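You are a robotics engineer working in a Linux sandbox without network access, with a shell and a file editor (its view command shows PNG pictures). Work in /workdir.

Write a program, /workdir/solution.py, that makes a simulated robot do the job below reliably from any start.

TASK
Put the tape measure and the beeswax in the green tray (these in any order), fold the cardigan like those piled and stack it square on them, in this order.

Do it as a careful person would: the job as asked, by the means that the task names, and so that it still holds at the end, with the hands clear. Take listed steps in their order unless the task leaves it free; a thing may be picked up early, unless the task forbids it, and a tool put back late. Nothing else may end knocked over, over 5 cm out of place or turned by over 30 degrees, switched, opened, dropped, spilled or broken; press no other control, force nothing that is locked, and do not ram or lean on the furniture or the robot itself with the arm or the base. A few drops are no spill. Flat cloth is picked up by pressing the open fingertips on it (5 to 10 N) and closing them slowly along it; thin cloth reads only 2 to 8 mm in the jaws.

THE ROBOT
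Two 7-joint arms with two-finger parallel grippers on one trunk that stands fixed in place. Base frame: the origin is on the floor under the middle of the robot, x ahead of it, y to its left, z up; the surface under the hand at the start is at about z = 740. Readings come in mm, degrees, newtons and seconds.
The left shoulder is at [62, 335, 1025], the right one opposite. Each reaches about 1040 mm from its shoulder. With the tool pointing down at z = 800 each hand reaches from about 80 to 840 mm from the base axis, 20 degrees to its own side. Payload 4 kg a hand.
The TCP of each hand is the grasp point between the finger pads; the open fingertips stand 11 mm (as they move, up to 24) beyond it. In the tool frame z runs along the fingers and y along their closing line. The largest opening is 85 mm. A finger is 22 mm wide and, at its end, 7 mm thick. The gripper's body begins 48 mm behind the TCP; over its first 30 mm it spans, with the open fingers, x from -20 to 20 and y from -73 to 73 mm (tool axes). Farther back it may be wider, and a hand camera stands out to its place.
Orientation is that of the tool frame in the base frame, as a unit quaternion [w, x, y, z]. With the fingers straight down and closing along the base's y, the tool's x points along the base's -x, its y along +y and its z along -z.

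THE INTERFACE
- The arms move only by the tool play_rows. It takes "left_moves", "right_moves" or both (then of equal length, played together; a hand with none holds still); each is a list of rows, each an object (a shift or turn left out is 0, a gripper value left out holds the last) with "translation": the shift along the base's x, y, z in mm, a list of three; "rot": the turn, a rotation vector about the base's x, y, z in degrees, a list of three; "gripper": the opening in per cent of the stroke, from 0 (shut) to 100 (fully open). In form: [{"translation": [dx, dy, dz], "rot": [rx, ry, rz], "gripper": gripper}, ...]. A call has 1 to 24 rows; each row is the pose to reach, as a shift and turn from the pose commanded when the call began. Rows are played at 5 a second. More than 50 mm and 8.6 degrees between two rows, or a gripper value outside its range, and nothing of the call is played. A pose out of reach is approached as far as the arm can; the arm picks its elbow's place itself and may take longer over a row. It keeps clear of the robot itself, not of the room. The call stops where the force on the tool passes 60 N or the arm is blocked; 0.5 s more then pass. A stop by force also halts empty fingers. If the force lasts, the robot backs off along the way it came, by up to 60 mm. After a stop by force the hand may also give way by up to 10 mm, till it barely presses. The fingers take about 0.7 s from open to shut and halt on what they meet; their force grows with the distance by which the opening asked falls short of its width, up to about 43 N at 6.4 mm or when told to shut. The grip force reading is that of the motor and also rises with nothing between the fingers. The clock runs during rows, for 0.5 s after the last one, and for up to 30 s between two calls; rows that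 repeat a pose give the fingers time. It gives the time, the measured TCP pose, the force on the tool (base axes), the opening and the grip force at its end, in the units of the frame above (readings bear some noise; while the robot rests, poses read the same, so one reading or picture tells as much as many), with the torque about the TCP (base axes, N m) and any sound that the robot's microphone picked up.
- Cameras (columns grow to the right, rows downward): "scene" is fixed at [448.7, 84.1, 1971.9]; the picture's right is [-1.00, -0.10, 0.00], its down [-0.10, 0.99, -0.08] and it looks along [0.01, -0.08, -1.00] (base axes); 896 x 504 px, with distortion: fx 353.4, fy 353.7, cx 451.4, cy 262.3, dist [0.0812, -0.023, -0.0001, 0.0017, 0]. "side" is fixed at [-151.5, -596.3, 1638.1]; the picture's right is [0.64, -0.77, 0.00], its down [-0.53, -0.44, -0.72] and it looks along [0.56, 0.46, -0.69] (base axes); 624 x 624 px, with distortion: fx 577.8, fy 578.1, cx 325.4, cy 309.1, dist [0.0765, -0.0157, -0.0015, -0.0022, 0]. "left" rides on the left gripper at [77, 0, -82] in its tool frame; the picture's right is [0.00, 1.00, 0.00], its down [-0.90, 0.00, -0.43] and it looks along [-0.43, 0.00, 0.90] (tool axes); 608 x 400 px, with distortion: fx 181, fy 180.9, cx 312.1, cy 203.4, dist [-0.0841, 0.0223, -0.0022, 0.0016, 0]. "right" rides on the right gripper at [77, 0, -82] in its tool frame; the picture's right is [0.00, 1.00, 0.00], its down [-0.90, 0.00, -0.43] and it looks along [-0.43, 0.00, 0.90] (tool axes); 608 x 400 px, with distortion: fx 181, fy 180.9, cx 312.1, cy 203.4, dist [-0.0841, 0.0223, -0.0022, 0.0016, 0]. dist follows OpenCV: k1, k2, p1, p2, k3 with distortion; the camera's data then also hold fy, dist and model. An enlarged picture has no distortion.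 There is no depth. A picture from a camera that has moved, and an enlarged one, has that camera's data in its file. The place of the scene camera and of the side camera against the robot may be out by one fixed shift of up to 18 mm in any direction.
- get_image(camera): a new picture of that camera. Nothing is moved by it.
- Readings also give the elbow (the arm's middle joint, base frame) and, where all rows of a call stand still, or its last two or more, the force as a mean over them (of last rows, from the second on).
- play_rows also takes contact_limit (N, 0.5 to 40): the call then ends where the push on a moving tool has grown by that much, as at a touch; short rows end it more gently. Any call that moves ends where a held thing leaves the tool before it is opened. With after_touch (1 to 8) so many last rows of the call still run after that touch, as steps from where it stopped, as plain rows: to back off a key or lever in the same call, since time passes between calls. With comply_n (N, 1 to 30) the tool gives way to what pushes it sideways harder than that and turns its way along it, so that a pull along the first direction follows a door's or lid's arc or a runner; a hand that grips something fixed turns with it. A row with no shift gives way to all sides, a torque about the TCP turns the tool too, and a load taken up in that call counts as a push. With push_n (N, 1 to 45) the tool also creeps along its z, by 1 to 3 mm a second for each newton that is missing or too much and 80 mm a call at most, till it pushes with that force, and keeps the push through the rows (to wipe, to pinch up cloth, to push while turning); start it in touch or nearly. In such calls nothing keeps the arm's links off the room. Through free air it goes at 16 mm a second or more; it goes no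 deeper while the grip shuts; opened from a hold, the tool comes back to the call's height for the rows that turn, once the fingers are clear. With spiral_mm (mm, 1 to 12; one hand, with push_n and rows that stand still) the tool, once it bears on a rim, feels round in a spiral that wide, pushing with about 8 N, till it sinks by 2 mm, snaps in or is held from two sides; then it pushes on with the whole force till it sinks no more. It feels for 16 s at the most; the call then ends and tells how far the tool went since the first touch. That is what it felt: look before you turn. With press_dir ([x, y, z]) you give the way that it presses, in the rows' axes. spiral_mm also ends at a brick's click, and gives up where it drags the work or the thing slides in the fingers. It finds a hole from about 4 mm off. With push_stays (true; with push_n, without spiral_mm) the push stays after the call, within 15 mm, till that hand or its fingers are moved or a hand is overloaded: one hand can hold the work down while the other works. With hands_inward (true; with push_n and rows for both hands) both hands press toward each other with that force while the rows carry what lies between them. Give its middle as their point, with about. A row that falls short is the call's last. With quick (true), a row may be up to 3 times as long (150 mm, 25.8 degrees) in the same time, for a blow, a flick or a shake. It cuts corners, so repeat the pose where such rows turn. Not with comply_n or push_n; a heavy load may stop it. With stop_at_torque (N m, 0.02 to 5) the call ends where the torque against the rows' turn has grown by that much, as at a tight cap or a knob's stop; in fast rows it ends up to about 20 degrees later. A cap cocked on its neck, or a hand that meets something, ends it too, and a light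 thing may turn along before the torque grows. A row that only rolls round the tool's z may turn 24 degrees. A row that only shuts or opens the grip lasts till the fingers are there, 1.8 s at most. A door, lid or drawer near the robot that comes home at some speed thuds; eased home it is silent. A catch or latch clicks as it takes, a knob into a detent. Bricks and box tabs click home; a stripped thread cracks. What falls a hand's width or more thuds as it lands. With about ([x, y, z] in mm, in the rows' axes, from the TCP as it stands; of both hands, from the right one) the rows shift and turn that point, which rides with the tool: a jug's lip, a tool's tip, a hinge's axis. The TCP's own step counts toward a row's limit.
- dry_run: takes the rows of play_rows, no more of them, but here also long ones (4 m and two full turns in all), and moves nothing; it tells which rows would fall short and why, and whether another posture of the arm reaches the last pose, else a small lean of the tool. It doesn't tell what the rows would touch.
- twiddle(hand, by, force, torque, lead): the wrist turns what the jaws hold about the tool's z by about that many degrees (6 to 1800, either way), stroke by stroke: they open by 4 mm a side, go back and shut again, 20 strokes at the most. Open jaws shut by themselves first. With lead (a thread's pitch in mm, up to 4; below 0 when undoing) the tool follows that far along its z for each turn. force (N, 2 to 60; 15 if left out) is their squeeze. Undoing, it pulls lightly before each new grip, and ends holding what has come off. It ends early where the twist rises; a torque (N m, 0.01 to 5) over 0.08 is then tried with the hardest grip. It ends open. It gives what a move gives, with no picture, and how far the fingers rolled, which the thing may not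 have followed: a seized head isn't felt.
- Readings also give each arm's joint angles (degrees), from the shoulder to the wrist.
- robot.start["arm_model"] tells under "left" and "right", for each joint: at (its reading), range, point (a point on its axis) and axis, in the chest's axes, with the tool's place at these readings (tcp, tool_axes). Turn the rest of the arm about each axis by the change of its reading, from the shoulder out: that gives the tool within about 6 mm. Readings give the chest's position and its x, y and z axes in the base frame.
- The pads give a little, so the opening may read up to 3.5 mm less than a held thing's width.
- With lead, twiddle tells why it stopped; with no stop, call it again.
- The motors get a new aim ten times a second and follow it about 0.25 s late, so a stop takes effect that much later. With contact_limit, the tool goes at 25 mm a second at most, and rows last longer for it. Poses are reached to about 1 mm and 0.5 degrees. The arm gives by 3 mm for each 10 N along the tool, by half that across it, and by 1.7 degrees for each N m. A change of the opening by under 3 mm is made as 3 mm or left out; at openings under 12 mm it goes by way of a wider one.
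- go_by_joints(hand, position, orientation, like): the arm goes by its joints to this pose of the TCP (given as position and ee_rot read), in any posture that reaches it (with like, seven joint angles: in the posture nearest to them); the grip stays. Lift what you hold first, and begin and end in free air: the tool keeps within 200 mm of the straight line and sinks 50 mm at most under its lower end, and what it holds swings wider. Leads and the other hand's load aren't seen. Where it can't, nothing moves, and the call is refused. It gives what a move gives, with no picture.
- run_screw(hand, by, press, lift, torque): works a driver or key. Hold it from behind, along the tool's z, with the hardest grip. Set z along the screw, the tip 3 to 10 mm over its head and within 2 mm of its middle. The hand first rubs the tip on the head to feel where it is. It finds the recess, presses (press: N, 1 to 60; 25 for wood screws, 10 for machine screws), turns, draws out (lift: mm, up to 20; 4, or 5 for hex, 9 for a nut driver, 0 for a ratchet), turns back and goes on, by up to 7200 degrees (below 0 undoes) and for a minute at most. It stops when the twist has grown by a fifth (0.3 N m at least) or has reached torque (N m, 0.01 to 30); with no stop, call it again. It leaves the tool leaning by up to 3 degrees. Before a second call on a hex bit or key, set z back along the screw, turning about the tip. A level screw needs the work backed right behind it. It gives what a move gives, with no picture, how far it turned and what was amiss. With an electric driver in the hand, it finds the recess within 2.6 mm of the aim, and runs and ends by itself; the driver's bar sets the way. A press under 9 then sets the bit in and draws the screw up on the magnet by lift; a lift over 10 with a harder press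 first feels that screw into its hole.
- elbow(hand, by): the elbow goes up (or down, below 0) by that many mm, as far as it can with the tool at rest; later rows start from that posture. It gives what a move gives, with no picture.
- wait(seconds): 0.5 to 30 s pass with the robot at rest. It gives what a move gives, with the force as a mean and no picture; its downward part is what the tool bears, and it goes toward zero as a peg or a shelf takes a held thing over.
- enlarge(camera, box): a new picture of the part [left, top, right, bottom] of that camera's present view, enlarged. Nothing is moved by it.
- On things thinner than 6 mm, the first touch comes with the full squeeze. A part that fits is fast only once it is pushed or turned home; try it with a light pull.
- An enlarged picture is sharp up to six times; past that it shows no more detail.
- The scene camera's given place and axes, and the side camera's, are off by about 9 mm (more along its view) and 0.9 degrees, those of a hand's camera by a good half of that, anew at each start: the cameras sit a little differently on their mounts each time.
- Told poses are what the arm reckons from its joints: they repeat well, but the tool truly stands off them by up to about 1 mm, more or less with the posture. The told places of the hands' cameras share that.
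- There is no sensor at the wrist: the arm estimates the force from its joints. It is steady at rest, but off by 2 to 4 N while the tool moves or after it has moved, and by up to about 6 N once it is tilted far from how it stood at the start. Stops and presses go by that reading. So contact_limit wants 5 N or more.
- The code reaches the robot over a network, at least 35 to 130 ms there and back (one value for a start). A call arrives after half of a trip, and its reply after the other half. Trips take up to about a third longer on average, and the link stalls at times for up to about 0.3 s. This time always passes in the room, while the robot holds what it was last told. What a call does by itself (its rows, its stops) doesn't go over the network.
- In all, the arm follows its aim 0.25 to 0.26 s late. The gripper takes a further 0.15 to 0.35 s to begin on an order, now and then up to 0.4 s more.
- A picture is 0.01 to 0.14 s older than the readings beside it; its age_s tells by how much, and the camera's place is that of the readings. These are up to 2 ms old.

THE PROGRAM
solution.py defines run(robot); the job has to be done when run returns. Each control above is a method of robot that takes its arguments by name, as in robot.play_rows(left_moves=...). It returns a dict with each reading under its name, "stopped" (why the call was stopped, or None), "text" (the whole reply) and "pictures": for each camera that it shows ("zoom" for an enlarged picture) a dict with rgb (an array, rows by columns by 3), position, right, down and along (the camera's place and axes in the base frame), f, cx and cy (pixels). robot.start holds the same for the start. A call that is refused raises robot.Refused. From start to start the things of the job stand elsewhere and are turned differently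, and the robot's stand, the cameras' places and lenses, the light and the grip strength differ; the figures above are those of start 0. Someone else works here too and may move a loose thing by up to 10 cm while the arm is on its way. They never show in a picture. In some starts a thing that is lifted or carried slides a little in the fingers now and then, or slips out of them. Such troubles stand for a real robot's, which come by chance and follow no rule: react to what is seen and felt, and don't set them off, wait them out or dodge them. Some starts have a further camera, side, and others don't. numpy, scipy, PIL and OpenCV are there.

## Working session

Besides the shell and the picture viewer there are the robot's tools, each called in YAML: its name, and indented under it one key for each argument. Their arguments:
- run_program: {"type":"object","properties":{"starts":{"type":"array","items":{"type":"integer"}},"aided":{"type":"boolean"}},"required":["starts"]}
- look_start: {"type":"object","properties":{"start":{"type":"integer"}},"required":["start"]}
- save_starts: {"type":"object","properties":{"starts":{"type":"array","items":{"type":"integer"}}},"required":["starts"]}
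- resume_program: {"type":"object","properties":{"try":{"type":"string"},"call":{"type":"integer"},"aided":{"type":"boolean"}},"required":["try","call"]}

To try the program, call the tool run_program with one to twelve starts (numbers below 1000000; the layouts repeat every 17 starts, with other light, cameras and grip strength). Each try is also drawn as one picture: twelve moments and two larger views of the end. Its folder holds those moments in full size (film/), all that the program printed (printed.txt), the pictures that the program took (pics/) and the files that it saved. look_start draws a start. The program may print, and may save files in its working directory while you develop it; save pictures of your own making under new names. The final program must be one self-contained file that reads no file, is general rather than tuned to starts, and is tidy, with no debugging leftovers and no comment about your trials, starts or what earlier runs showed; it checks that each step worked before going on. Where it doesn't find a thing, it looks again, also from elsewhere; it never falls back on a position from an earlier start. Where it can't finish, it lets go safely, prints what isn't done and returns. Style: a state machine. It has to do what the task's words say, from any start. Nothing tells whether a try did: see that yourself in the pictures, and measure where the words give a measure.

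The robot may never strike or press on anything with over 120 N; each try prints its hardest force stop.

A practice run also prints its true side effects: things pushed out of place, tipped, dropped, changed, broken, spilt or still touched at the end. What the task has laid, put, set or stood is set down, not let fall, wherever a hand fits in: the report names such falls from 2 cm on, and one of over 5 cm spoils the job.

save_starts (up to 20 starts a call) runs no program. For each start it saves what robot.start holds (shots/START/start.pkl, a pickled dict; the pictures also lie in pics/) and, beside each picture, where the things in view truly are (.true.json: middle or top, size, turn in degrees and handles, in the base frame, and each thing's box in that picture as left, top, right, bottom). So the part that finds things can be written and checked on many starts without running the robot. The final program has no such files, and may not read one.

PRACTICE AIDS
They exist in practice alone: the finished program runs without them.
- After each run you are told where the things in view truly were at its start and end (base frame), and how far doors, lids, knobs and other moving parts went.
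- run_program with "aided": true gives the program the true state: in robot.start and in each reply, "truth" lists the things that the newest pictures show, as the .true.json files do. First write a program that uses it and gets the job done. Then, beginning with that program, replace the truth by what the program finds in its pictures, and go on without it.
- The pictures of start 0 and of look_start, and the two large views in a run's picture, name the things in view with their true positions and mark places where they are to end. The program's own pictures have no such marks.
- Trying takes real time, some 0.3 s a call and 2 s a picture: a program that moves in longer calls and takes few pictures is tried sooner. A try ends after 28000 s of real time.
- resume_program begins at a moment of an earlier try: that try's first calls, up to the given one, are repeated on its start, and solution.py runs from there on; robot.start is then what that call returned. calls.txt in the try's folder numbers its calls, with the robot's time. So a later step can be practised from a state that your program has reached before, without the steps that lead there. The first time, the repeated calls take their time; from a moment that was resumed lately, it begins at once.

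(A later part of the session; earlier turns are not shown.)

```bash
cd /workdir && cat src/a_base.py src/b_eyes.py
```

```text
"""Puts the tape measure and the beeswax in the tray, folds the cardigan and stacks it on the pile.

Everything is found with the two hand cameras. The cardigan is laid on its face, its sleeves and
sides are folded in, its collar half is folded over the hem half, and both hands lay the packet on
the pile. Lengths are in mm and angles in degrees, in the base frame.
"""
from collections import Counter, namedtuple

import cv2
import numpy as np
from scipy import ndimage
from scipy.optimize import least_squares
from scipy.spatial.transform import Rotation as Rot

TABLE = 740.0
HANDS = ("left", "right")
SIDE = {"left": 1, "right": -1}
OTHER = {"left": "right", "right": "left"}
SHOULDER = {hand: np.array([62.0, 335.0 * SIDE[hand], 1025.0]) for hand in HANDS}
X, Y, Z = np.eye(3)
STROKE = 85.0  # the jaws' widest opening
TIP = 22.0  # from the TCP to the fingertips; all places of a hand are those of its tips
WRIST = 332.0  # from the fingertips back to the middle of the wrist
NEAR, FAR = 268.0, 705.0  # how near to the shoulder and how far from it the wrist can be
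HELD = 0.9  # jaws that read more than this have cloth between them

Way = namedtuple("Way", "tip rot opening", defaults=(None,))


class Trouble(Exception):
    """A step did not work."""


# ---------------------------------------------------------------- geometry

def unit(vector):
    return np.asarray(vector, float) / max(np.linalg.norm(vector), 1e-9)


def at(place, z):
    return np.array([place[0], place[1], z], float)


def level(heading):
    """The level unit vector at this angle from the base's x."""
    return np.array([np.cos(np.radians(heading)), np.sin(np.radians(heading)), 0.0])


def heading_of(vector):
    return float(np.degrees(np.arctan2(vector[1], vector[0])))


def wrap(angle, period=360.0):
    return (angle + period / 2) % period - period / 2


def about(axis, angle):
    return Rot.from_rotvec(np.radians(angle) * unit(axis))


def upright(yaw):
    """Fingers straight down, closing along yaw + 90, with the camera toward yaw + 180."""
    return about(Z, yaw) * about(Y, 180)


def leaning(direction, angle):
    """The turn that swings the fingers from straight down toward a level direction."""
    return about(np.cross(-Z, direction), angle)


def lean_and_yaw(hand, rot):
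    """Splits an orientation into a lean and a yaw, counted the way this wrist can turn."""
    fingers = rot.apply(Z)
    lean = unit(np.cross(-Z, fingers)) * np.arccos(np.clip(-fingers[2], -1, 1))
    yaw = heading_of(-(Rot.from_rotvec(-lean) * rot).apply(X))
    return lean, 120 * SIDE[hand] + wrap(yaw - 120 * SIDE[hand])


def within_reach(hand, tip, rot, margin=0.0):
    """The orientation nearest to rot that keeps the wrist within the arm's reach."""
    back, home = -rot.apply(Z), SHOULDER[hand] - tip
    gap = np.linalg.norm(home)
    limits = [np.arccos(np.clip((gap ** 2 + WRIST ** 2 - span ** 2) / (2 * gap * WRIST), -1, 1))
              for span in (NEAR + margin, FAR - margin)]
    angle = np.arccos(np.clip(back @ home / gap, -1, 1))
    return about(np.cross(home, back), np.degrees(np.clip(angle, *limits) - angle)) * rot


def level_reach(hand, tip, rot):
    """Leans about the closing line as far as the reach needs, so the fingertips stay level."""
    def cost(lean):
        leant = about(rot.apply(Y), lean) * rot
        rest = (within_reach(hand, tip, leant, 8) * leant.inv()).magnitude()
        return abs(lean) + 5 * np.degrees(rest)

    lean = min(range(-30, 31, 2), key=cost)
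    return within_reach(hand, tip, about(rot.apply(Y), lean) * rot)


class Frame:
    """A place and a heading on the table: u runs ahead, v to the left."""

    def __init__(self, origin, heading):
        self.origin, self.heading = at(origin, 0), heading
        self.u, self.v = level(heading), level(heading + 90)

    def point(self, u, v, z=TABLE):
        return self.origin + u * self.u + v * self.v + z * Z

    def local(self, points):
        shifted = np.asarray(points, float)[..., :2] - self.origin[:2]
        return shifted @ self.u[:2], shifted @ self.v[:2]


def extent(along, across, middle, half_width):
    """The least and the greatest value of along, in the band where across is near middle."""
    band = along[np.abs(across - middle) <= half_width]
    if len(band) < 4:
        raise Trouble("there is no cloth where it should be")
    return band.min(), band.max()


# ---------------------------------------------------------------- the arms

class Arms:
    """Moves the hands by the places of their fingertips."""

    def __init__(self, robot):
        self.robot, self.reading = robot, robot.start

    def rot(self, hand):
        w, x, y, z = self.reading[hand + "_ee_rot"]
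        return Rot.from_quat([x, y, z, w])

    def tip(self, hand):
        return np.array(self.reading[hand + "_position"]) + self.rot(hand).apply(TIP * Z)

    def width(self, hand):
        return self.reading[hand + "_gripper_width"]

    def gripping(self, hand):
        return self.width(hand) > HELD and self.reading[hand + "_grip_force"] > 2

    def shifted(self, hand, shift, opening=None):
        return Way(self.tip(hand) + shift, self.rot(hand), opening)

    def move(self, ways, step=46.0, **options):
        """Goes through each hand's list of ways; tells whether a touch ended the move."""
        rows = self._rows(ways, step)
        count = len(next(iter(rows.values())))
        for part in np.array_split(np.arange(count), -(-count // 24)):
            if self._play({hand: [rows[hand][i] for i in part] for hand in rows}, **options):
                return True
        for hand, (*_, last) in rows.items():
            turn = np.degrees((last.rot * self.rot(hand).inv()).magnitude())
            if np.linalg.norm(last.tip - self.tip(hand)) > 15 or turn > 12:
                raise Trouble(f"the {hand} hand fell short of {last.tip.round()}")
        return False

    def stand_by(self):
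        """Takes each hand to its own side, in a posture that is far from the joints' ends."""
        for hand in HANDS:
            x, y, z, w = upright(SIDE[hand] * 90).as_quat().tolist()
            self.reading = self.robot.go_by_joints(
                hand=hand, position=[450.0, SIDE[hand] * 320.0, TABLE + 260],
                orientation=[w, x, y, z], like=[0, 25, 0, 90, 0, 65, 90])

    def grip(self, openings):
        self._play({hand: [self.shifted(hand, 0, opening)] for hand, opening in openings.items()})

    def pinch(self, inward, opening):
        """Presses the open fingertips on cloth and shuts them, the outer toward the inner one."""
        shut = [0, 0, 1 / 6, 2 / 6, 3 / 6, 4 / 6, 5 / 6, 1, 1, 1]
        idle = max(-self.rot(hand).apply(Z) @ self.reading[hand + "_wrist_force"] for hand in inward)
        self._play({hand: [self.shifted(hand, 0.42 * opening * k * way, opening * (1 - k))
                           for k in shut] for hand, way in inward.items()}, push_n=7.5 + float(np.clip(idle, 0, 6)))
        return all(self.width(hand) > HELD for hand in inward)

    def unpinch(self, outward, opening):
        """A pinch in reverse, which spreads the gathered cloth again."""
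        self._play({hand: [self.shifted(hand, 0.42 * opening * k * way, opening * k)
                           for k in (0.2, 0.4, 0.6, 0.8, 1, 1)] for hand, way in outward.items()})

    def _rows(self, ways, step):
        rows = {hand: [Way(self.tip(hand), self.rot(hand))] for hand in ways}
        begins = {hand: rows[hand][0] for hand in ways}
        for ends in zip(*ways.values()):
            ends = dict(zip(ways, ends))
            count = max(1, *(int(np.ceil(np.linalg.norm(ends[hand].tip - begins[hand].tip) / step))
                             for hand in ways))
            while True:
                leg = {hand: self._leg(hand, begins[hand], ends[hand], count) for hand in ways}
                over = max(self._stride([rows[hand][-1]] + leg[hand]) for hand in ways)
                if over <= 1:
                    break
                if count > 200:
                    raise Trouble("no smooth way was found for the arm")
                count = max(count + 1, int(count * over))
            for hand in ways:
                rows[hand] += leg[hand]
            begins = ends
        return {hand: rows[hand][1:] for hand in ways}

    @staticmethod
    def _leg(hand, begin, end, count):
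        (lean0, yaw0), (lean1, yaw1) = lean_and_yaw(hand, begin.rot), lean_and_yaw(hand, end.rot)
        leg = []
        for k in np.arange(1, count + 1) / count:
            tip = begin.tip + k * (end.tip - begin.tip)
            rot = Rot.from_rotvec(lean0 + k * (lean1 - lean0)) * upright(yaw0 + k * (yaw1 - yaw0))
            leg.append(Way(tip, within_reach(hand, tip, rot), end.opening))
        return leg

    @staticmethod
    def _stride(rows):
        """The longest step between these rows, as a share of what a row may have."""
        rots = Rot.concatenate([row.rot for row in rows])
        places = np.array([row.tip for row in rows]) - rots.apply(TIP * Z)
        return max(np.linalg.norm(np.diff(places, axis=0), axis=1).max() / 48.5,
                   np.degrees((rots[1:] * rots[:-1].inv()).magnitude()).max() / 8.3)

    def _play(self, rows, **options):
        for hand, ways in rows.items():
            place, back = np.array(self.reading[hand + "_position"]), self.rot(hand).inv()
            options[hand + "_moves"] = moves = []
            for way in ways:
                moves.append({"translation": (way.tip - way.rot.apply(TIP * Z) - place).tolist(),
                              "rot": np.degrees((way.rot * back).as_rotvec()).tolist()})
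                if way.opening is not None:
                    moves[-1]["gripper"] = float(np.clip(100 * way.opening / STROKE, 0, 100))
        self.reading = self.robot.play_rows(**options)
        stopped = self.reading["stopped"]
        if stopped and "contact_limit" not in options:
            raise Trouble(f"the arm was stopped: {stopped}")
        return bool(stopped)


# ---------------------------------------------------------------- seeing

class Camera:
    """A hand camera's picture, with the camera's pose corrected by how it sits on its mount."""

    def __init__(self, picture, opening, mount=(0.0,) * 6):
        self.picture, self.opening = picture, opening
        told = np.array([picture["right"], picture["down"], picture["along"]], float).T
        self.axes = told @ Rot.from_rotvec(np.radians(mount[3:])).as_matrix()
        self.place = np.array(picture["position"], float) + told @ np.array(mount[:3])

    def slopes(self, points):
        """The rays to points, as their right and down parts for each unit along the view."""
        rays = (np.asarray(points, float) - self.place) @ self.axes
        depth = np.maximum(rays[..., 2], 1e-3)
        return rays[..., 0] / depth, rays[..., 1] / depth

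    def pixels(self, x, y):
        picture = self.picture
        k1, k2, p1, p2, k3 = picture.get("dist", (0,) * 5)
        r2 = x * x + y * y
        scale = 1 + r2 * (k1 + r2 * (k2 + r2 * k3))
        column = x * scale + 2 * p1 * x * y + p2 * (r2 + 2 * x * x)
        row = y * scale + 2 * p2 * x * y + p1 * (r2 + 2 * y * y)
        return (picture["cx"] + picture["f"] * column,
                picture["cy"] + picture.get("fy", picture["f"]) * row)

    def on_fingers(self, x, y):
        """Which rays meet the camera's own gripper."""
        toward = np.maximum(0.43 + 0.9 * y, 1e-3)
        short = 108 - 0.13 * self.opening - 64 * (0.9 - 0.43 * y) / toward
        aside = np.abs(64 * x / toward)
        return (short > 0) & (aside < self.opening / 2 + 14 + 0.9 * short)


class View:
    """A picture redrawn as a plan of the level z, with its colours told from the table's."""

    def __init__(self, camera, z, centre, radius, edge=0.0, cell=1.5):
        self.camera, self.z, self.edge, self.cell = camera, z, edge, cell
        steps = np.arange(-radius, radius + cell, cell)
        self.grid = np.stack(np.meshgrid(centre[0] + steps, centre[1] + steps, indexing="ij"), -1)
        x, y = camera.slopes(np.dstack([self.grid, np.full(self.grid.shape[:2], z)]))
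        x, y = np.clip(x, -4, 4), np.clip(y, -4, 4)
        columns, rows = (part.astype(np.float32) for part in camera.pixels(x, y))
        photo = np.ascontiguousarray(camera.picture["rgb"], np.float32)
        self.seen = ((columns > 1) & (columns < photo.shape[1] - 2) & (rows > 1)
                     & (rows < photo.shape[0] - 2) & ~camera.on_fingers(x, y))
        self.rgb = cv2.remap(cv2.GaussianBlur(photo, (0, 0), 0.7), columns, rows, cv2.INTER_LINEAR)
        red, green, blue = np.log(self.rgb + 4).transpose(2, 0, 1)
        red, yellow = red - green, green - blue
        wood = (self.seen & (np.abs(red - 0.13) < 0.19) & (np.abs(yellow - 0.27) < 0.15)
                & (green > 4.4))
        if wood.sum() < 100:
            raise Trouble("the table is not in view")
        self.red, self.yellow, self.light = (part - np.median(part[wood])
                                             for part in (red, yellow, green))

    def colour(self, name):
        red, yellow, light = self.red, self.yellow, self.light
        glare, dark = self.rgb[..., 0] > 243, np.maximum(-light, 0)
        if name == "grey":
            mask = (yellow + 0.2 * red < -0.145) & (red > -0.36) & ~glare
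            mask &= self.grid[..., 0] > self.edge
        elif name in ("orange", "yellow"):
            waxen = (yellow > 0.31) & (red < 0.3 * yellow)
            mask = (red + yellow > 0.2 + 0.6 * dark) & (yellow > 0.1) & (waxen == (name == "yellow"))
        elif name == "green":
            mask = (red < -0.36) & (yellow > -0.12)
        else:
            mask = (np.abs(red + 0.02) < 0.17) & (np.abs(yellow) < 0.13) & (light > -0.8)
            mask |= glare & (np.abs(red) < 0.24) & (yellow < 0.2)
        return mask & self.seen

    def disc(self, diameter):
        size = int(diameter / self.cell) | 1
        return cv2.getStructuringElement(cv2.MORPH_ELLIPSE, (size, size))

    def blobs(self, name, least_width=4.5):
        """The patches of a colour, as masks, the largest first."""
        mask = cv2.morphologyEx(self.colour(name).astype(np.uint8), cv2.MORPH_OPEN,
                                self.disc(least_width))
        _, labels, stats, _ = cv2.connectedComponentsWithStats(mask, connectivity=4)
        order = 1 + np.argsort(-stats[1:, cv2.CC_STAT_AREA])
        return [labels == label for label in order[:12]]

    def area(self, mask):
        return mask.sum() * self.cell ** 2

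    def whole(self, mask):
        """Whether a patch lies wholly in view."""
        rim = ndimage.binary_dilation(mask, iterations=2)
        return rim[1:-1, 1:-1].sum() == rim.sum() and bool(self.seen[rim].all())

    def sample(self, values, points):
        index = (np.asarray(points, float)[..., :2] - self.grid[0, 0]) / self.cell
        return ndimage.map_coordinates(values.astype(np.float32), np.moveaxis(index, -1, 0), order=1)

    def cloth(self, near, least_width=4.5):
        """The points of the piece of grey cloth that covers most of the area round a place."""
        close = np.linalg.norm(self.grid - near[:2], axis=-1) < 70
        piece = max(self.blobs("grey"), key=lambda mask: (mask & close).sum(), default=None)
        if piece is None or self.area(piece & close) < 1500:
            raise Trouble("there is no cloth where it should be")
        piece = cv2.morphologyEx(ndimage.binary_fill_holes(piece).astype(np.uint8), cv2.MORPH_OPEN,
                                 self.disc(least_width), borderValue=0)
        labels, count = ndimage.label(piece)
        if count == 0:
            raise Trouble("the cloth is too narrow")
        best = 1 + np.argmax(ndimage.sum(close, labels, range(1, count + 1)))
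        return self.grid[labels == best]

    def table_edge(self, place):
        """The x at which the table ends toward the robot, in line with a place."""
        band = np.abs(self.grid[0, :, 1] - place[1]) < 100
        bare = ndimage.binary_opening(self.colour("wood")[:, band].mean(1) > 0.7, np.ones(5))
        if not bare.any() or self.grid[bare.argmax(), 0, 0] > place[0]:
            raise Trouble("the table's edge is not in view")
        return self.grid[bare.argmax(), 0, 0]

    def buttons(self):
        """The middles of the small bright spots that lie on grey cloth."""
        spot, ground = (cv2.GaussianBlur(self.light, (0, 0), size / self.cell) for size in (3, 11))
        rise = spot - ground
        peaks = (rise > 0.13) & (rise == cv2.dilate(rise, self.disc(30))) & self.seen
        grey, ring = self.colour("grey"), np.array([level(a)[:2] for a in range(0, 360, 20)])
        found = []
        for i, j in np.argwhere(peaks):
            place, reach = self.grid[i, j], int(12 / self.cell)
            around = self.sample(self.light, place + 14 * ring)
            if (spot[i, j] - around.max() < 0.13 or min(i, j) < reach
                    or self.sample(grey, place + 20 * ring).mean() < 0.85):
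                continue
            window = np.s_[i - reach:i + reach + 1, j - reach:j + reach + 1]
            weight = np.maximum(self.light[window] - (spot[i, j] + np.median(around)) / 2, 0)
            found.append(np.tensordot(weight, self.grid[window], 2) / weight.sum())
        return np.array(found).reshape(-1, 2)

    def row(self, least, most):
        """The longest row of buttons in view, if it has a fitting number of them."""
        row = button_row(self.buttons())
        return row if least <= len(row) <= most else None

    def tray(self):
        """The tray's frame, with u along its short side, if it is wholly in view."""
        for mask in self.blobs("green", 3)[:1]:
            frame, length, width = rectangle(self.grid[mask])
            if self.whole(mask) and 90 < min(length, width) and max(length, width) < 200:
                return Frame(frame.origin, wrap(frame.heading + (90 if length > width else 0), 180))
        return None

    def thing(self, thing):
        """The place of a thing that is told by its colour and size, if it is wholly in view."""
        for mask in self.blobs(thing.colour, 10):
            if thing.least_area < self.area(mask) < thing.most_area and self.whole(mask):
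                return at(self.grid[mask].mean(0), 0)
        return None


def button_row(buttons):
    """The longest row of buttons: evenly spaced and in a line."""
    best = buttons[:0]
    for first in buttons:
        for second in buttons:
            if not 50 < np.linalg.norm(second - first) < 90:
                continue
            row = [first, second]
            while True:
                misses = np.linalg.norm(buttons - (2 * row[-1] - row[-2]), axis=1)
                if misses.min() > 14:
                    break
                row.append(buttons[misses.argmin()])
            if len(row) > len(best):
                best = np.array(row)
    return best


def meeting_point(rays):
    """The point nearest to all rays, each given by two of its points."""
    across = [np.eye(3) - np.outer(unit(end - start), unit(end - start)) for start, end in rays]
    return np.linalg.solve(sum(across), sum(a @ start for a, (start, _) in zip(across, rays)))


def rectangle(points, heading=0.0):
    """The smallest rectangle round points: its frame, nearest to heading, its length and width."""
    turn = cv2.minAreaRect(points.astype(np.float32))[2]
    frame = Frame((0, 0), heading + wrap(turn - heading, 90))
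    u, v = frame.local(points)
    middle = frame.point((u.min() + u.max()) / 2, (v.min() + v.max()) / 2)
    return Frame(middle, frame.heading), np.ptp(u), np.ptp(v)


class Eyes:
    """Takes pictures with the hand cameras and knows how these sit on their mounts."""

    def __init__(self, arms):
        self.arms = arms
        self.mounts = {hand: np.zeros(6) for hand in HANDS}
        self.edge = 0.0  # the x of the table's near edge, once it is known

    def shoot(self, hand, place, z, radius=300):
        picture = self.arms.robot.get_image(camera=hand)["pictures"][hand]
        camera = Camera(picture, self.arms.width(hand), self.mounts[hand])
        return View(camera, z, place, radius, self.edge)

    def look(self, hand, place, z, yaw=90, height=260, radius=300):
        """Looks down on a place with one hand, while the other keeps out of its way."""
        yaw, other = SIDE[hand] * yaw, OTHER[hand]
        ways = {hand: [Way(at(place, TABLE + height) + 57 * level(yaw), upright(yaw))]}
        clear = SIDE[other] * max(SIDE[other] * place[1] + 340, 150)
        if SIDE[other] * (clear - self.arms.tip(other)[1]) > 50:
            ways[other] = [Way(np.array([450, clear, TABLE + 220]), upright(SIDE[other] * 100))]
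        self.arms.move(ways)
        return self.shoot(hand, place, z, radius)

    def calibrate(self, views, marks):
        """Finds the mounts for which all (hand, view) pairs agree on the buttons near marks."""
        sights = []
        for hand, view in views:
            buttons = view.buttons()
            gaps = np.linalg.norm(buttons[:, None] - marks[None], axis=-1)
            rows, columns = np.nonzero(gaps < 28)
            if len(rows):
                spots = np.column_stack([buttons[rows], np.full(len(rows), view.z)])
                sights.append((hand, view.camera.picture, columns, view.camera.slopes(spots)))
        counts = Counter(hand for hand, _, columns, _ in sights if len(columns) >= 2)
        if min(counts[hand] for hand in HANDS) < 3:
            raise Trouble("too few pictures show the buttons")

        def misfit(values):
            mounts, places = dict(zip(HANDS, values[:12].reshape(2, 6))), values[12:].reshape(-1, 3)
            parts = [values[:12] / np.tile([4, 4, 5, 0.45, 0.45, 0.45], 2),
                     (places[:, 2] - TABLE - 5) / 2, (places[:, :2] - marks).ravel() / 50]
            for hand, picture, columns, seen in sights:
                slopes = Camera(picture, 0, mounts[hand]).slopes(places[columns])
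                parts.append(np.subtract(slopes, seen).ravel() / 0.002)
            return np.concatenate(parts)

        start = np.concatenate([np.zeros(12), *(at(mark, TABLE + 5) for mark in marks)])
        fit = least_squares(misfit, start, loss="soft_l1", f_scale=2, max_nfev=40)
        self.mounts = dict(zip(HANDS, fit.x[:12].reshape(2, 6)))
```

```bash
cd /workdir && cat src/c_cloth.py
```

```text
# ---------------------------------------------------------------- handling cloth

def fold_over(arms, hand, place, target, yaws, height, opening, leave, further=lambda: 0):
    """One hand pinches the cloth at place and lays it over to target, along an arc.

    Before it lets go, it draws the cloth on by as much as further() then asks for. The open
    fingers then slide out of the fold sideways, by leave away from their camera.
    """
    place, target = at(place, TABLE + 8), at(target, TABLE + 16)
    back, closing = unit(at(place - target, 0)), level(yaws[0] + 90)
    first = level_reach(hand, place, upright(yaws[0]))
    last = leaning(back, 15) * level_reach(hand, target, upright(yaws[1]))
    across = first.apply(X)
    place += np.clip(60 * across[2], -9, 9) * at(across, 0)  # a leant fingertip bears on its corner
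    arms.move({hand: [Way(place + 66 * Z, first, opening), Way(place, first)]})
    if not arms.pinch({hand: -np.sign(closing @ back) * closing}, opening):
        raise Trouble("the pinch caught no cloth")
    start, turn = arms.tip(hand), (last * first.inv()).as_rotvec()
    count = int(6 + np.linalg.norm(target - start) / 45)
    arms.move({hand: [Way(start + (target - start) * (1 - np.cos(np.pi * k)) / 2
                          + height * np.sin(np.pi * k) * Z, Rot.from_rotvec(k * turn) * first)
                      for k in np.arange(1, count + 1) / count]})
    more = further() if arms.gripping(hand) else 0
    if more > 5:
        arms.move({hand: [Way(target - k * more * back + up * Z, last)
                          for k, up in ((0.3, 12), (0.8, 12), (1, 0))]})
    arms.grip({hand: 25})
    arms.move({hand: [arms.shifted(hand, k * leave * level(yaws[1]) + up * Z - 10 * back)
                      for k, up in ((0.1, 20), (1, 70))]})


class Hold:
    """Both hands on one edge of the cloth, their cameras inward and their wrists leant apart.

    The edge faces along a frame's u (facing 1) or against it (facing -1) and falls back to both
    sides by slope. A station is the point between the hands, their heading, how far the edge has
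    been turned over, and how much of that turn the fingers have made with it.
    """

    def __init__(self, arms, facing, slope, lean=20):
        self.arms, self.facing, self.slope, self.lean = arms, facing, facing * slope, lean
        self.station, self.half_span, self.opening = None, None, None

    def rot(self, hand, heading, turn, pitch):
        side = SIDE[hand]
        rest = about(level(side * self.slope), -side * self.lean) * upright(side * (90 + self.slope))
        return (about(Z, heading) * about(Y, -self.facing * turn)
                * about(level(side * self.slope + 90), self.facing * (turn - pitch)) * rest)

    def outward(self, hand, heading):
        return self.facing * level(heading + SIDE[hand] * self.slope)

    def take(self, frame, edges, opening, inside, pitch=0, floor=TABLE):
        """Pinches at each hand's (u, v) of the edge, with the inner finger that far inside."""
        empty = HANDS
        for deeper in (0, 7, 14):
            ways = {}
            for hand in empty:
                place = (frame.point(*edges[hand], floor + 12)
                         + (opening / 2 - inside - deeper) * self.outward(hand, frame.heading))
                rot = level_reach(hand, place, self.rot(hand, frame.heading, 0, pitch))
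                ways[hand] = [Way(place + 90 * Z + 30 * SIDE[hand] * frame.v, rot, opening),
                              Way(place + 20 * Z, rot), Way(place, rot)]
            self.arms.move(ways)
            self.arms.pinch({hand: -self.outward(hand, frame.heading) for hand in empty}, opening)
            empty = [hand for hand in HANDS if self.arms.width(hand) < 2 * HELD]
            if not empty:
                break
        else:
            raise Trouble("the pinch caught no cloth")
        left, right = (self.arms.tip(hand) for hand in HANDS)
        self.opening, self.half_span = opening, np.linalg.norm(left - right) / 2
        self.station = np.array([*(left + right) / 2, frame.heading, 0, pitch])
        return Frame(self.station[:3], frame.heading)

    def go(self, frame, stations, step=30):
        """Goes through stations given in a frame as (u, height over the table, turn, pitch)."""
        ways = {hand: [] for hand in HANDS}
        for u, height, turn, pitch in stations:
            station = np.array([*frame.point(u, 0, TABLE + height), frame.heading, turn, pitch])
            parts = int(abs(station[3] - self.station[3]) // 15) + 1
            for x, y, z, *angles in np.linspace(self.station, station, parts + 1)[1:]:
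                for hand in HANDS:
                    tip = [x, y, z] + SIDE[hand] * self.half_span * level(angles[0] + 90)
                    ways[hand].append(Way(tip, self.rot(hand, *angles)))
            self.station = station
        self.arms.move(ways, step)
        if min(self.arms.width(hand) for hand in HANDS) < HELD:
            raise Trouble("the cloth slipped out of the fingers")

    def release(self):
        """Lets go of the edge as it lies, turned over or not, and lifts the hands off it."""
        frame = Frame(self.station[:3], self.station[3])
        if self.station[4] > 90:
            self.arms.grip({hand: 21 for hand in HANDS})
            away = -30 * self.facing * frame.u + 12 * Z
        else:
            self.arms.unpinch({hand: self.outward(hand, frame.heading) for hand in HANDS},
                              self.opening)
            away = 35 * Z
        self.arms.move({hand: [self.arms.shifted(hand, away + SIDE[hand] * aside * frame.v + up * Z)
                               for aside, up in ((8, 0), (35, 65))] for hand in HANDS})
```

```bash
cd /workdir && cat src/d_job.py
```

```text
# ---------------------------------------------------------------- the job

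Thing = namedtuple("Thing", "name colour width least_area most_area")
THINGS = (Thing("tape measure", "orange", 52, 1500, 4200), Thing("beeswax", "yellow", 42, 750, 2800))
CLOTH = TABLE + 4  # the level of cloth that lies flat
COLLAR_X = 412.0  # where the collar has to lie for the hands to reach every fold
SHOULDER_V = 140.0  # how far from the cardigan's middle its shoulders are held
HALF_WIDTH = 80.0  # of the cardigan with its sides folded in
TRAY = (49.0, 74.0)  # half its width and half its length, inside
TRIES = 5


class Job:
    """A state machine: each state is a method that does one step and returns the next state."""

    def __init__(self, robot):
        self.robot, self.arms = robot, Arms(robot)
        self.eyes = Eyes(self.arms)
        self.loose, self.tries = list(THINGS), Counter()
        self.folded = self.stacked = False
        self.middle = np.array([550.0, 0.0, 0.0])  # of the cardigan as it was found
        self.pile = self.tray = None
        self.free_end = 1  # of the tray
        self.frame = None  # of the cardigan while it is folded
        self.packet = None  # the folded cardigan's length and where the hands take it
        self.goal = None  # the frame of the pile's top
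        self.sides = list(HANDS)  # that are still to be folded in

    def work(self, state):
        failures = Counter()
        while state and failures[state] < TRIES:
            try:
                state = state()
            except (Trouble, self.robot.Refused) as trouble:
                print(f"{state.__name__}: {trouble}")
                failures[state] += 1
                self.let_go()
        for thing in self.loose:
            print(f"Not done: the {thing.name} is not in the tray.")
        if not self.folded:
            print("Not done: the cardigan is not folded.")
        if not self.stacked:
            print("Not done: the cardigan is not stacked square on the pile.")

    def let_go(self):
        """Lowers what the hands hold until it rests, opens them and lifts them clear."""
        arms = self.arms

        def to_height(hands, height, keep):
            return {hand: [arms.shifted(hand, keep(TABLE + height - arms.tip(hand)[2], 0) * Z)]
                    for hand in hands}

        try:
            busy = [hand for hand in HANDS if arms.gripping(hand)]
            if busy:
                arms.move(to_height(busy, 100, min))
                arms.move(to_height(busy, 5, min), contact_limit=8)
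            arms.grip({hand: min(arms.width(hand) + 22, STROKE) for hand in HANDS})
            arms.move(to_height(HANDS, 180, max))
            arms.stand_by()
        except (Trouble, self.robot.Refused) as trouble:
            print(f"let_go: {trouble}")

    def count_try(self, step, most):
        self.tries[step] += 1
        if self.tries[step] > most:
            raise Trouble(f"{step} keeps going wrong")

    # ---- finding things

    def hand_for(self, place):
        return "left" if place[1] > self.middle[1] else "right"

    def search(self, name, find, z, side, last_seen=None):
        """Looks where a thing was last seen, then all over the table, beginning on one side."""
        places = [] if last_seen is None else [last_seen]
        places += [self.middle + [ahead, side * aside, 0] for aside in (320, 0, -320)
                   for ahead in (30, -130, 170)]
        for place in places:
            found = find(self.eyes.look(self.hand_for(place), place, z, height=240, radius=340))
            if found is not None:
                return found
        raise Trouble(f"the {name} is nowhere to be seen")

    def survey(self):
        """Finds the cardigan and the pile, and by the buttons how the cameras sit on the hands."""
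        self.arms.stand_by()
        row = self.search("cardigan", lambda view: view.row(4, 9), CLOTH, -1, self.middle)
        self.middle = at(row.mean(0), 0)
        posts = ((30, 230), (90, 110), (165, 230), (90, 260))
        views = [(hand, self.eyes.look(hand, self.middle, CLOTH, yaw, height))
                 for hand in ("right", "left") for yaw, height in posts]
        self.eyes.calibrate(views, row)
        self.eyes.edge = self.eyes.shoot("left", self.middle, TABLE, 330).table_edge(self.middle)
        self.pile = at(self.search("pile", self.pile_buttons, TABLE + 50, 1).mean(0), TABLE + 50)
        return self.put_away

    def pile_buttons(self, view):
        spots = view.buttons()
        row = button_row(spots[np.abs(spots[:, 1] - self.middle[1]) > 170])
        return row if len(row) == 2 else None

    def measure_pile(self):
        """The frame of the pile; two views of its buttons give the level of its top."""
        place = self.search("pile", self.pile_buttons, self.pile[2], 1, self.pile).mean(0)
        rays = []
        for shift in (-100, 15):
            view = self.eyes.look(self.hand_for(place), at(place, 0) + shift * X, self.pile[2],
                                  height=210, radius=260)
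            row = self.pile_buttons(view)
            if row is None:
                raise Trouble("the pile's buttons are not in view")
            rays.append((view.camera.place, at(row.mean(0), view.z)))
        self.pile = meeting_point(rays)
        view = View(view.camera, self.pile[2] - 10, self.pile, 220, self.eyes.edge)
        frame, length, width = rectangle(view.cloth(self.pile, 40))
        if not (140 < length < 230 and 140 < width < 230):
            raise Trouble("the pile's outline is not clear")
        return frame

    # ---- the tape measure and the beeswax

    def put_away(self):
        """Looks whether the next loose thing is in the tray, and puts it there if it is not."""
        thing, side = self.loose[0], -np.sign(self.pile[1] - self.middle[1])
        self.tray = self.search("tray", View.tray, TABLE + 24, side, self.tray and self.tray.origin)
        hand = self.hand_for(self.tray.origin)
        view = self.eyes.look(hand, self.tray.origin, TABLE + 12, height=240, radius=340)
        if self.draw_off_tray(hand, view):
            return self.put_away
        place = view.thing(thing)
        if place is None:
            place = self.search(thing.name, lambda view: view.thing(thing), TABLE + 12, side)
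        u, v = self.tray.local(place)
        if max(abs(u) - TRAY[0], abs(v) - TRAY[1]) + thing.width / 2 > 10:
            self.count_try(f"putting the {thing.name} away", 8)
            self.set_down(hand, thing, self.pick_up(hand, thing, place))
            return self.put_away
        self.loose.pop(0)
        self.free_end = -1 if v > 0 else 1
        if self.loose:
            return self.put_away
        return None if self.stacked else self.turn_over

    def draw_off_tray(self, hand, view):
        """Draws a sleeve that lies over the tray back to the cardigan; tells whether one did."""
        u, v = self.tray.local(view.grid)
        outside = np.maximum(np.abs(u) - TRAY[0], np.abs(v) - TRAY[1])
        for cloth in view.blobs("grey", 15):
            near = cloth & (np.abs(outside - 60) < 10)
            if view.area(cloth & (outside < 0)) > 200 and view.area(near) > 400:
                self.count_try("drawing the sleeve off the tray", 3)
                place = at(view.grid[near].mean(0), 0)
                fold_over(self.arms, hand, place, place + 140 * unit(self.middle - place),
                          (SIDE[hand] * 135,) * 2, 60, 40, 0)
                return True
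        return False

    def pick_up(self, hand, thing, place):
        """Grips a thing where the fingers have room, and tells the yaw of the grip."""
        arms, opening = self.arms, thing.width + 26
        for _ in range(3):
            view = self.eyes.look(hand, place, TABLE + 12, height=100, radius=200)
            guess, place = place, view.thing(thing)
            if place is None:
                raise Trouble(f"the {thing.name} has gone from its place")
            if np.linalg.norm(place - guess) < 30:
                break
        free = view.colour("wood") | (view.grid[..., 0] < self.eyes.edge + 5)

        def hindrance(yaw):
            spots = [place + way * (opening / 2 + out) * level(yaw + 90) + aside * level(yaw)
                     for way in (-1, 1) for out in (-2, 6, 14) for aside in (-12, 0, 12)]
            return 1 - view.sample(free, spots).mean() + abs(abs(yaw) - 90) / 400

        yaw = min(SIDE[hand] * np.arange(15, 181, 15), key=hindrance)
        grasp = at(place, TABLE + 6)
        rot = level_reach(hand, grasp, upright(yaw))
        arms.move({hand: [Way(grasp - 40 * rot.apply(Z), rot, opening)]})
        if arms.move({hand: [Way(grasp, rot)]}, contact_limit=12):
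            raise Trouble(f"the fingers met something on their way round the {thing.name}")
        arms.grip({hand: 0})
        arms.move({hand: [arms.shifted(hand, 36 * Z)]})
        if abs(arms.width(hand) - thing.width) > 10:
            raise Trouble(f"the {thing.name} is not in the fingers")
        return yaw

    def set_down(self, hand, thing, yaw):
        """Carries the held thing just over the rim and sets it in the free end of the tray."""
        arms, held = self.arms, self.arms.width(hand)
        rot = about(Z, SIDE[hand] * 90 + self.tray.heading - yaw) * arms.rot(hand)
        spot = self.tray.point(0, self.free_end * 36, arms.tip(hand)[2])
        before = Frame(spot, self.tray.heading).point(-105, SIDE[hand] * 75, spot[2])
        arms.move({hand: [Way(before, rot)]}, step=35)
        view = self.eyes.shoot(hand, spot, TABLE + 12, 200)
        ring = [spot + (thing.width / 2 + 4) * level(angle) for angle in range(0, 360, 15)]
        if view.sample(view.seen & ~view.colour("green"), ring).mean() > 0.2:
            raise Trouble("the place in the tray is not free")
        arms.move({hand: [Way(spot, rot), Way(spot - 12 * Z, rot)]}, step=30)
        if arms.width(hand) < held - 10:
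            raise Trouble(f"the {thing.name} slipped out of the fingers")
        arms.move({hand: [Way(spot - 36 * Z, rot)]}, contact_limit=6)
        arms.grip({hand: held + 10})
        arms.move({hand: [arms.shifted(hand, 70 * Z)]})

    # ---- the cardigan

    def open_cardigan(self, middle):
        """The points of the open cardigan, from one view of each side."""
        return np.vstack([self.eyes.look(hand, middle + SIDE[hand] * 50 * Y, CLOTH).cloth(middle, 12)
                          for hand in ("right", "left")])

    def lay_anew(self, frame, points, facing, goal):
        """Lifts the cardigan by its shoulders and lays it out with its collar at goal.

        With its collar along the frame's u (facing 1) it is turned over on the way.
        """
        u, v = frame.local(points)
        length = np.ptp(extent(u, v, 0, 60))
        hold = Hold(self.arms, facing, 24)
        edges = {hand: (facing * extent(facing * u, v, SIDE[hand] * SHOULDER_V, 1.5)[1],
                        SIDE[hand] * SHOULDER_V) for hand in HANDS}
        grip = hold.take(frame, edges, 34, 23)
        turns, pitches = {1: ((120, 170, 180), (20, 40, 35)), -1: ((60, 10, 0), (0, 0, 0))}[facing]
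        hold.go(grip, [(-15 * facing, 44, 0, 0), (-60 * facing, 210, 80, pitches[0])], 35)
        hem, top = length + 13, length - 35
        hold.go(goal, [(hem, top, 90, pitches[1])] * 7, 35)
        hold.go(goal, [(hem - 45, top - 45, 90, pitches[1]), (hem - 200, top - 195, turns[0], pitches[1]),
                       (73, 35, turns[1], pitches[2]), (45, 14, turns[2], pitches[2])], 28)
        hold.release()
        self.arms.stand_by()

    def turn_over(self):
        """Lays the cardigan on its face with its collar near, after a quarter turn if need be."""
        row = self.search("cardigan", lambda view: view.row(4, 9), CLOTH, -1, self.middle)
        frame = Frame(row.mean(0), heading_of(row[-1] - row[0]))
        points = self.open_cardigan(frame.origin)
        u, v = frame.local(points)
        ends = [np.mean([extent(u, v, side * aside, 8) for side in (-1, 1)], 0) for aside in (48, 110)]
        collar = wrap(frame.heading + (0 if (ends[0] - ends[1]).sum() > 0 else 180))
        between = (self.pile[1] + self.tray.origin[1]) / 2
        if abs(collar) > 115:
            self.count_try("turning the cardigan round", 2)
            self.middle = np.array([self.eyes.edge + 195, between, 0])
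            hem = np.sign(wrap(collar + 180)) * 90 if abs(collar) < 150 else np.sign(between) * 90
            self.lay_anew(Frame(frame.origin, wrap(collar + 180)), points, -1,
                          Frame(self.middle - 183 * level(hem), hem))
            return self.turn_over
        self.frame = Frame((max(COLLAR_X, self.eyes.edge + 26), between), 0)
        self.lay_anew(Frame(frame.origin, collar), points, 1, self.frame)
        return self.check_lay

    def check_lay(self):
        """Looks whether the cardigan lies flat on its face, and lays it out again if not."""
        points = self.open_cardigan(self.frame.point(180, 0))
        u, v = self.frame.local(points)
        tips = np.array([points[band][u[band].argmin()] for band in (abs(v - 50) < 35, abs(v + 50) < 35)])
        ahead, aside = np.abs(tips[0] - tips[1])
        if np.ptp(extent(u, v, 0, 60)) < 330:
            self.count_try("laying the cardigan out", 2)
            self.lay_anew(self.frame, points, -1, self.frame)
            return self.check_lay
        if ahead < 16 and 75 < aside < 115:
            self.frame = Frame(tips.mean(0), 0)
        return self.fold_sides

    def outline(self, hand, aside):
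        """The points of the cardigan on its face, in its frame."""
        middle = self.frame.point(180, 0)
        return self.frame.local(
            self.eyes.look(hand, middle + SIDE[hand] * aside * Y, CLOTH).cloth(middle, 12))

    def fold_sides(self):
        """Makes the next fold that a side needs: the sleeve, the shoulder, then the lower part."""
        hand = self.sides[0]
        side = SIDE[hand]
        u, v = self.outline(hand, 50)
        v = side * v

        def fold(part, place, target, yaws, *how):
            self.count_try(f"folding the {hand} {part}", 5)
            ends = [self.frame.point(along, side * aside) for along, aside in (place, target)]
            fold_over(self.arms, hand, *ends, side * np.array(yaws), *how)
            return self.fold_sides

        def too_wide():
            view = self.eyes.shoot(hand, self.frame.point(160, 0), TABLE + 14, 240)
            along, aside = self.frame.local(view.grid[view.colour("wood")])
            aside = side * aside[(np.abs(along - 160) < 25) & (side * aside > 50)]
            return min(2 * (np.sort(aside)[30] - HALF_WIDTH), 45) if len(aside) > 100 else 0

        if extent(v, u, 300, 65)[1] > 168:
            sleeve = (v > 150) & (u > 235)
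            cuff = sleeve & (u > u[v > 160].max() - 25)
            place = (u[cuff].max() - 11, max(v[cuff].mean(), v[cuff].max() - 24))
            return fold("sleeve", place, (68, 40), (90, 148), 100, 34, -30)
        if extent(v, u, 110, 50)[1] > HALF_WIDTH + 35:
            stray = u < 0.43 * np.maximum(v - 48, 0) - 24
            if stray.sum() > 20 and not self.tries[f"folding the {hand} cuff"]:
                along = max(u[stray].min() + 11, self.eyes.edge - self.frame.origin[0] + 8)
                return fold("cuff", (along, v[stray].mean()), (75, 40), (180, 180), 50, 34, -30)
            edge = extent(v, u, 112, 8)[1]
            return fold("shoulder", (112, edge - 17), (104, 2 * HALF_WIDTH + 25 - edge), (180, 180),
                        0.37 * edge, 42, 50, too_wide)
        lower, earlier = u > 200, self.tries[f"folding the {hand} side"]
        if v[lower].max() > HALF_WIDTH + 14 + 3 * earlier:
            along = min(u[lower & (v > v[lower].max() - 3)].mean(), 335)
            edge = extent(v, u, along, 6)[1]
            return fold("side", (along, edge - 4 - 3 * earlier),
                        (along, 2 * HALF_WIDTH + 14 - 10 * earlier - edge), (180, 180), 45, 36, 50)
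        self.sides.pop(0)
        return self.fold_sides if self.sides else self.fold_in_half

    def fold_in_half(self):
        """Draws the folded strip nearer by its shoulders and lays them on its hem."""
        u, v = self.outline("right", 0)
        right, left = extent(v, u, 35, 15)
        asides = {hand: (left + right) / 2 + SIDE[hand] * max((left - right) / 2 - 15, 60)
                  for hand in HANDS}
        edges = {hand: (extent(u, v, aside + SIDE[hand] * 6, 3)[0], aside)
                 for hand, aside in asides.items()}
        length = extent(u, v, 0, 40)[1]
        hem = self.frame.point(length, np.mean(extent(v, u, length - 35, 20)))
        hold = Hold(self.arms, -1, 10, 22)
        grip = hold.take(self.frame, edges, 42, 35, -5)
        grip = Frame(grip.origin, heading_of(hem - grip.origin))
        span, drag = grip.local(hem)[0], hem[0] - 610
        hold.go(grip, [(-20, 20, 0, 0)])
        hold.half_span += 5
        start = Frame(grip.point(-drag, 0), grip.heading)
        hold.go(start, [(along * span, max(height * span, 22), 180 * along, pitch)
                        for along, height, pitch in ((0, 0, 0), (0.1, 0.15, 0), (0.25, 0.28, 0),
                                                     (0.42, 0.46, 5), (0.6, 0.46, 10))])
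        view = self.eyes.shoot("left", start.point(span, 0), CLOTH, 150)
        hem = extent(*start.local(view.cloth(start.point(span - 10, 0))), 0, 30)[1]
        end = hem - 35
        hold.go(start, [(end - 0.2 * span, 0.26 * span, 144, 25),
                        (end - 0.07 * span, 0.15 * span, 167, 35), (end, 18, 180, 35)], 25)
        hold.release()
        self.frame = Frame(start.point(hem - 88, 0), start.heading)
        self.folded = True
        return self.stack

    def stack(self):
        """Takes the folded cardigan from the table and lays it on the pile."""
        self.goal = self.measure_pile()
        view = self.eyes.look("left", self.frame.origin, TABLE + 10, height=200, radius=200)
        points = view.cloth(self.frame.origin, 12)
        if not len(view.buttons()):
            raise Trouble("the cardigan's buttons are not on top")
        hem = self.frame.point(88, 0)
        self.frame, length, _ = rectangle(points)
        u, v = self.frame.local(points)
        middle = np.clip(self.frame.local(hem)[1], -12, 12)
        self.packet = length, {hand: (extent(u, v, middle + SIDE[hand] * 62, 8)[1],
                                      middle + SIDE[hand] * 60) for hand in HANDS}
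        hold, grip = self.lift_packet(TABLE)
        ahead = [grip.point(20, aside) for aside in range(-70, 71, 10)]
        views = [self.eyes.shoot(hand, grip.origin, CLOTH, 240) for hand in HANDS]
        if max(view.sample(view.colour("grey"), ahead).sum() for view in views) > 2:
            hold.go(grip, [(-5, 35, 0, 0), (6, 12, 0, 0)])
            hold.release()
            raise Trouble("the hem is not in both hands")
        self.lay_packet(hold, grip, self.goal)
        return self.check_stack

    def lift_packet(self, floor):
        """Takes all layers at the collar end, the outer fingers low, and lifts them a little."""
        hold, rise = Hold(self.arms, 1, 4, 22), floor - TABLE
        grip = hold.take(self.frame, self.packet[1], 56, 48, -10, floor)
        hold.half_span += 3
        hold.go(grip, [(-10, rise + 40, 0, 0), (-42, rise + 72, 0, 0)])
        return hold, grip

    def lay_packet(self, hold, grip, goal):
        """Carries the packet hanging, sets its fold down on the pile and draws the rest out flat."""
        hold.go(grip, [(-90, hold.station[2] - TABLE + up, 0, 0) for up in (73, 148)])
        ahead, aside = self.frame.local(grip.origin)
        near, rise = -self.packet[0] / 2, self.pile[2] - TABLE
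        hang, path = rise + ahead - near, Frame(goal.point(0, aside), goal.heading)
        hold.go(path, [(near + 5, hang + 30, 0, 0)] * 2, 35)
        hold.go(path, [(near + 13, hang, 0, 0), (near + 66, hang - 55, 0, 0),
                       (ahead - 17, rise + 32, 0, 0), (ahead + 6, rise + 12, 0, 0)], 20)
        hold.release()
        self.frame = goal

    def check_stack(self):
        """Looks whether the packet lies square on the pile, and lays it again if it overhangs."""
        view = self.eyes.look("left", self.goal.origin, self.pile[2] + 18, height=240, radius=240)
        u, v = self.goal.local(view.cloth(self.goal.origin, 12))
        miss = np.array([u.max() + u.min(), v.max() + v.min()])
        if np.abs(miss).max() > 32:
            self.count_try("stacking", 2)
            goal = Frame(self.frame.point(*-miss), self.goal.heading)
            self.lay_packet(*self.lift_packet(self.pile[2]), goal)
            return self.check_stack
        row = view.row(2, 2)
        if max(np.ptp(u), np.ptp(v)) > 210 or row is None or np.abs(self.goal.local(row)[1]).max() > 25:
            raise Trouble("the cardigan does not lie neatly on the pile")
        self.stacked, self.loose = True, list(THINGS)
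        return self.put_away


def run(robot):
    job = Job(robot)
    job.work(job.survey)
```

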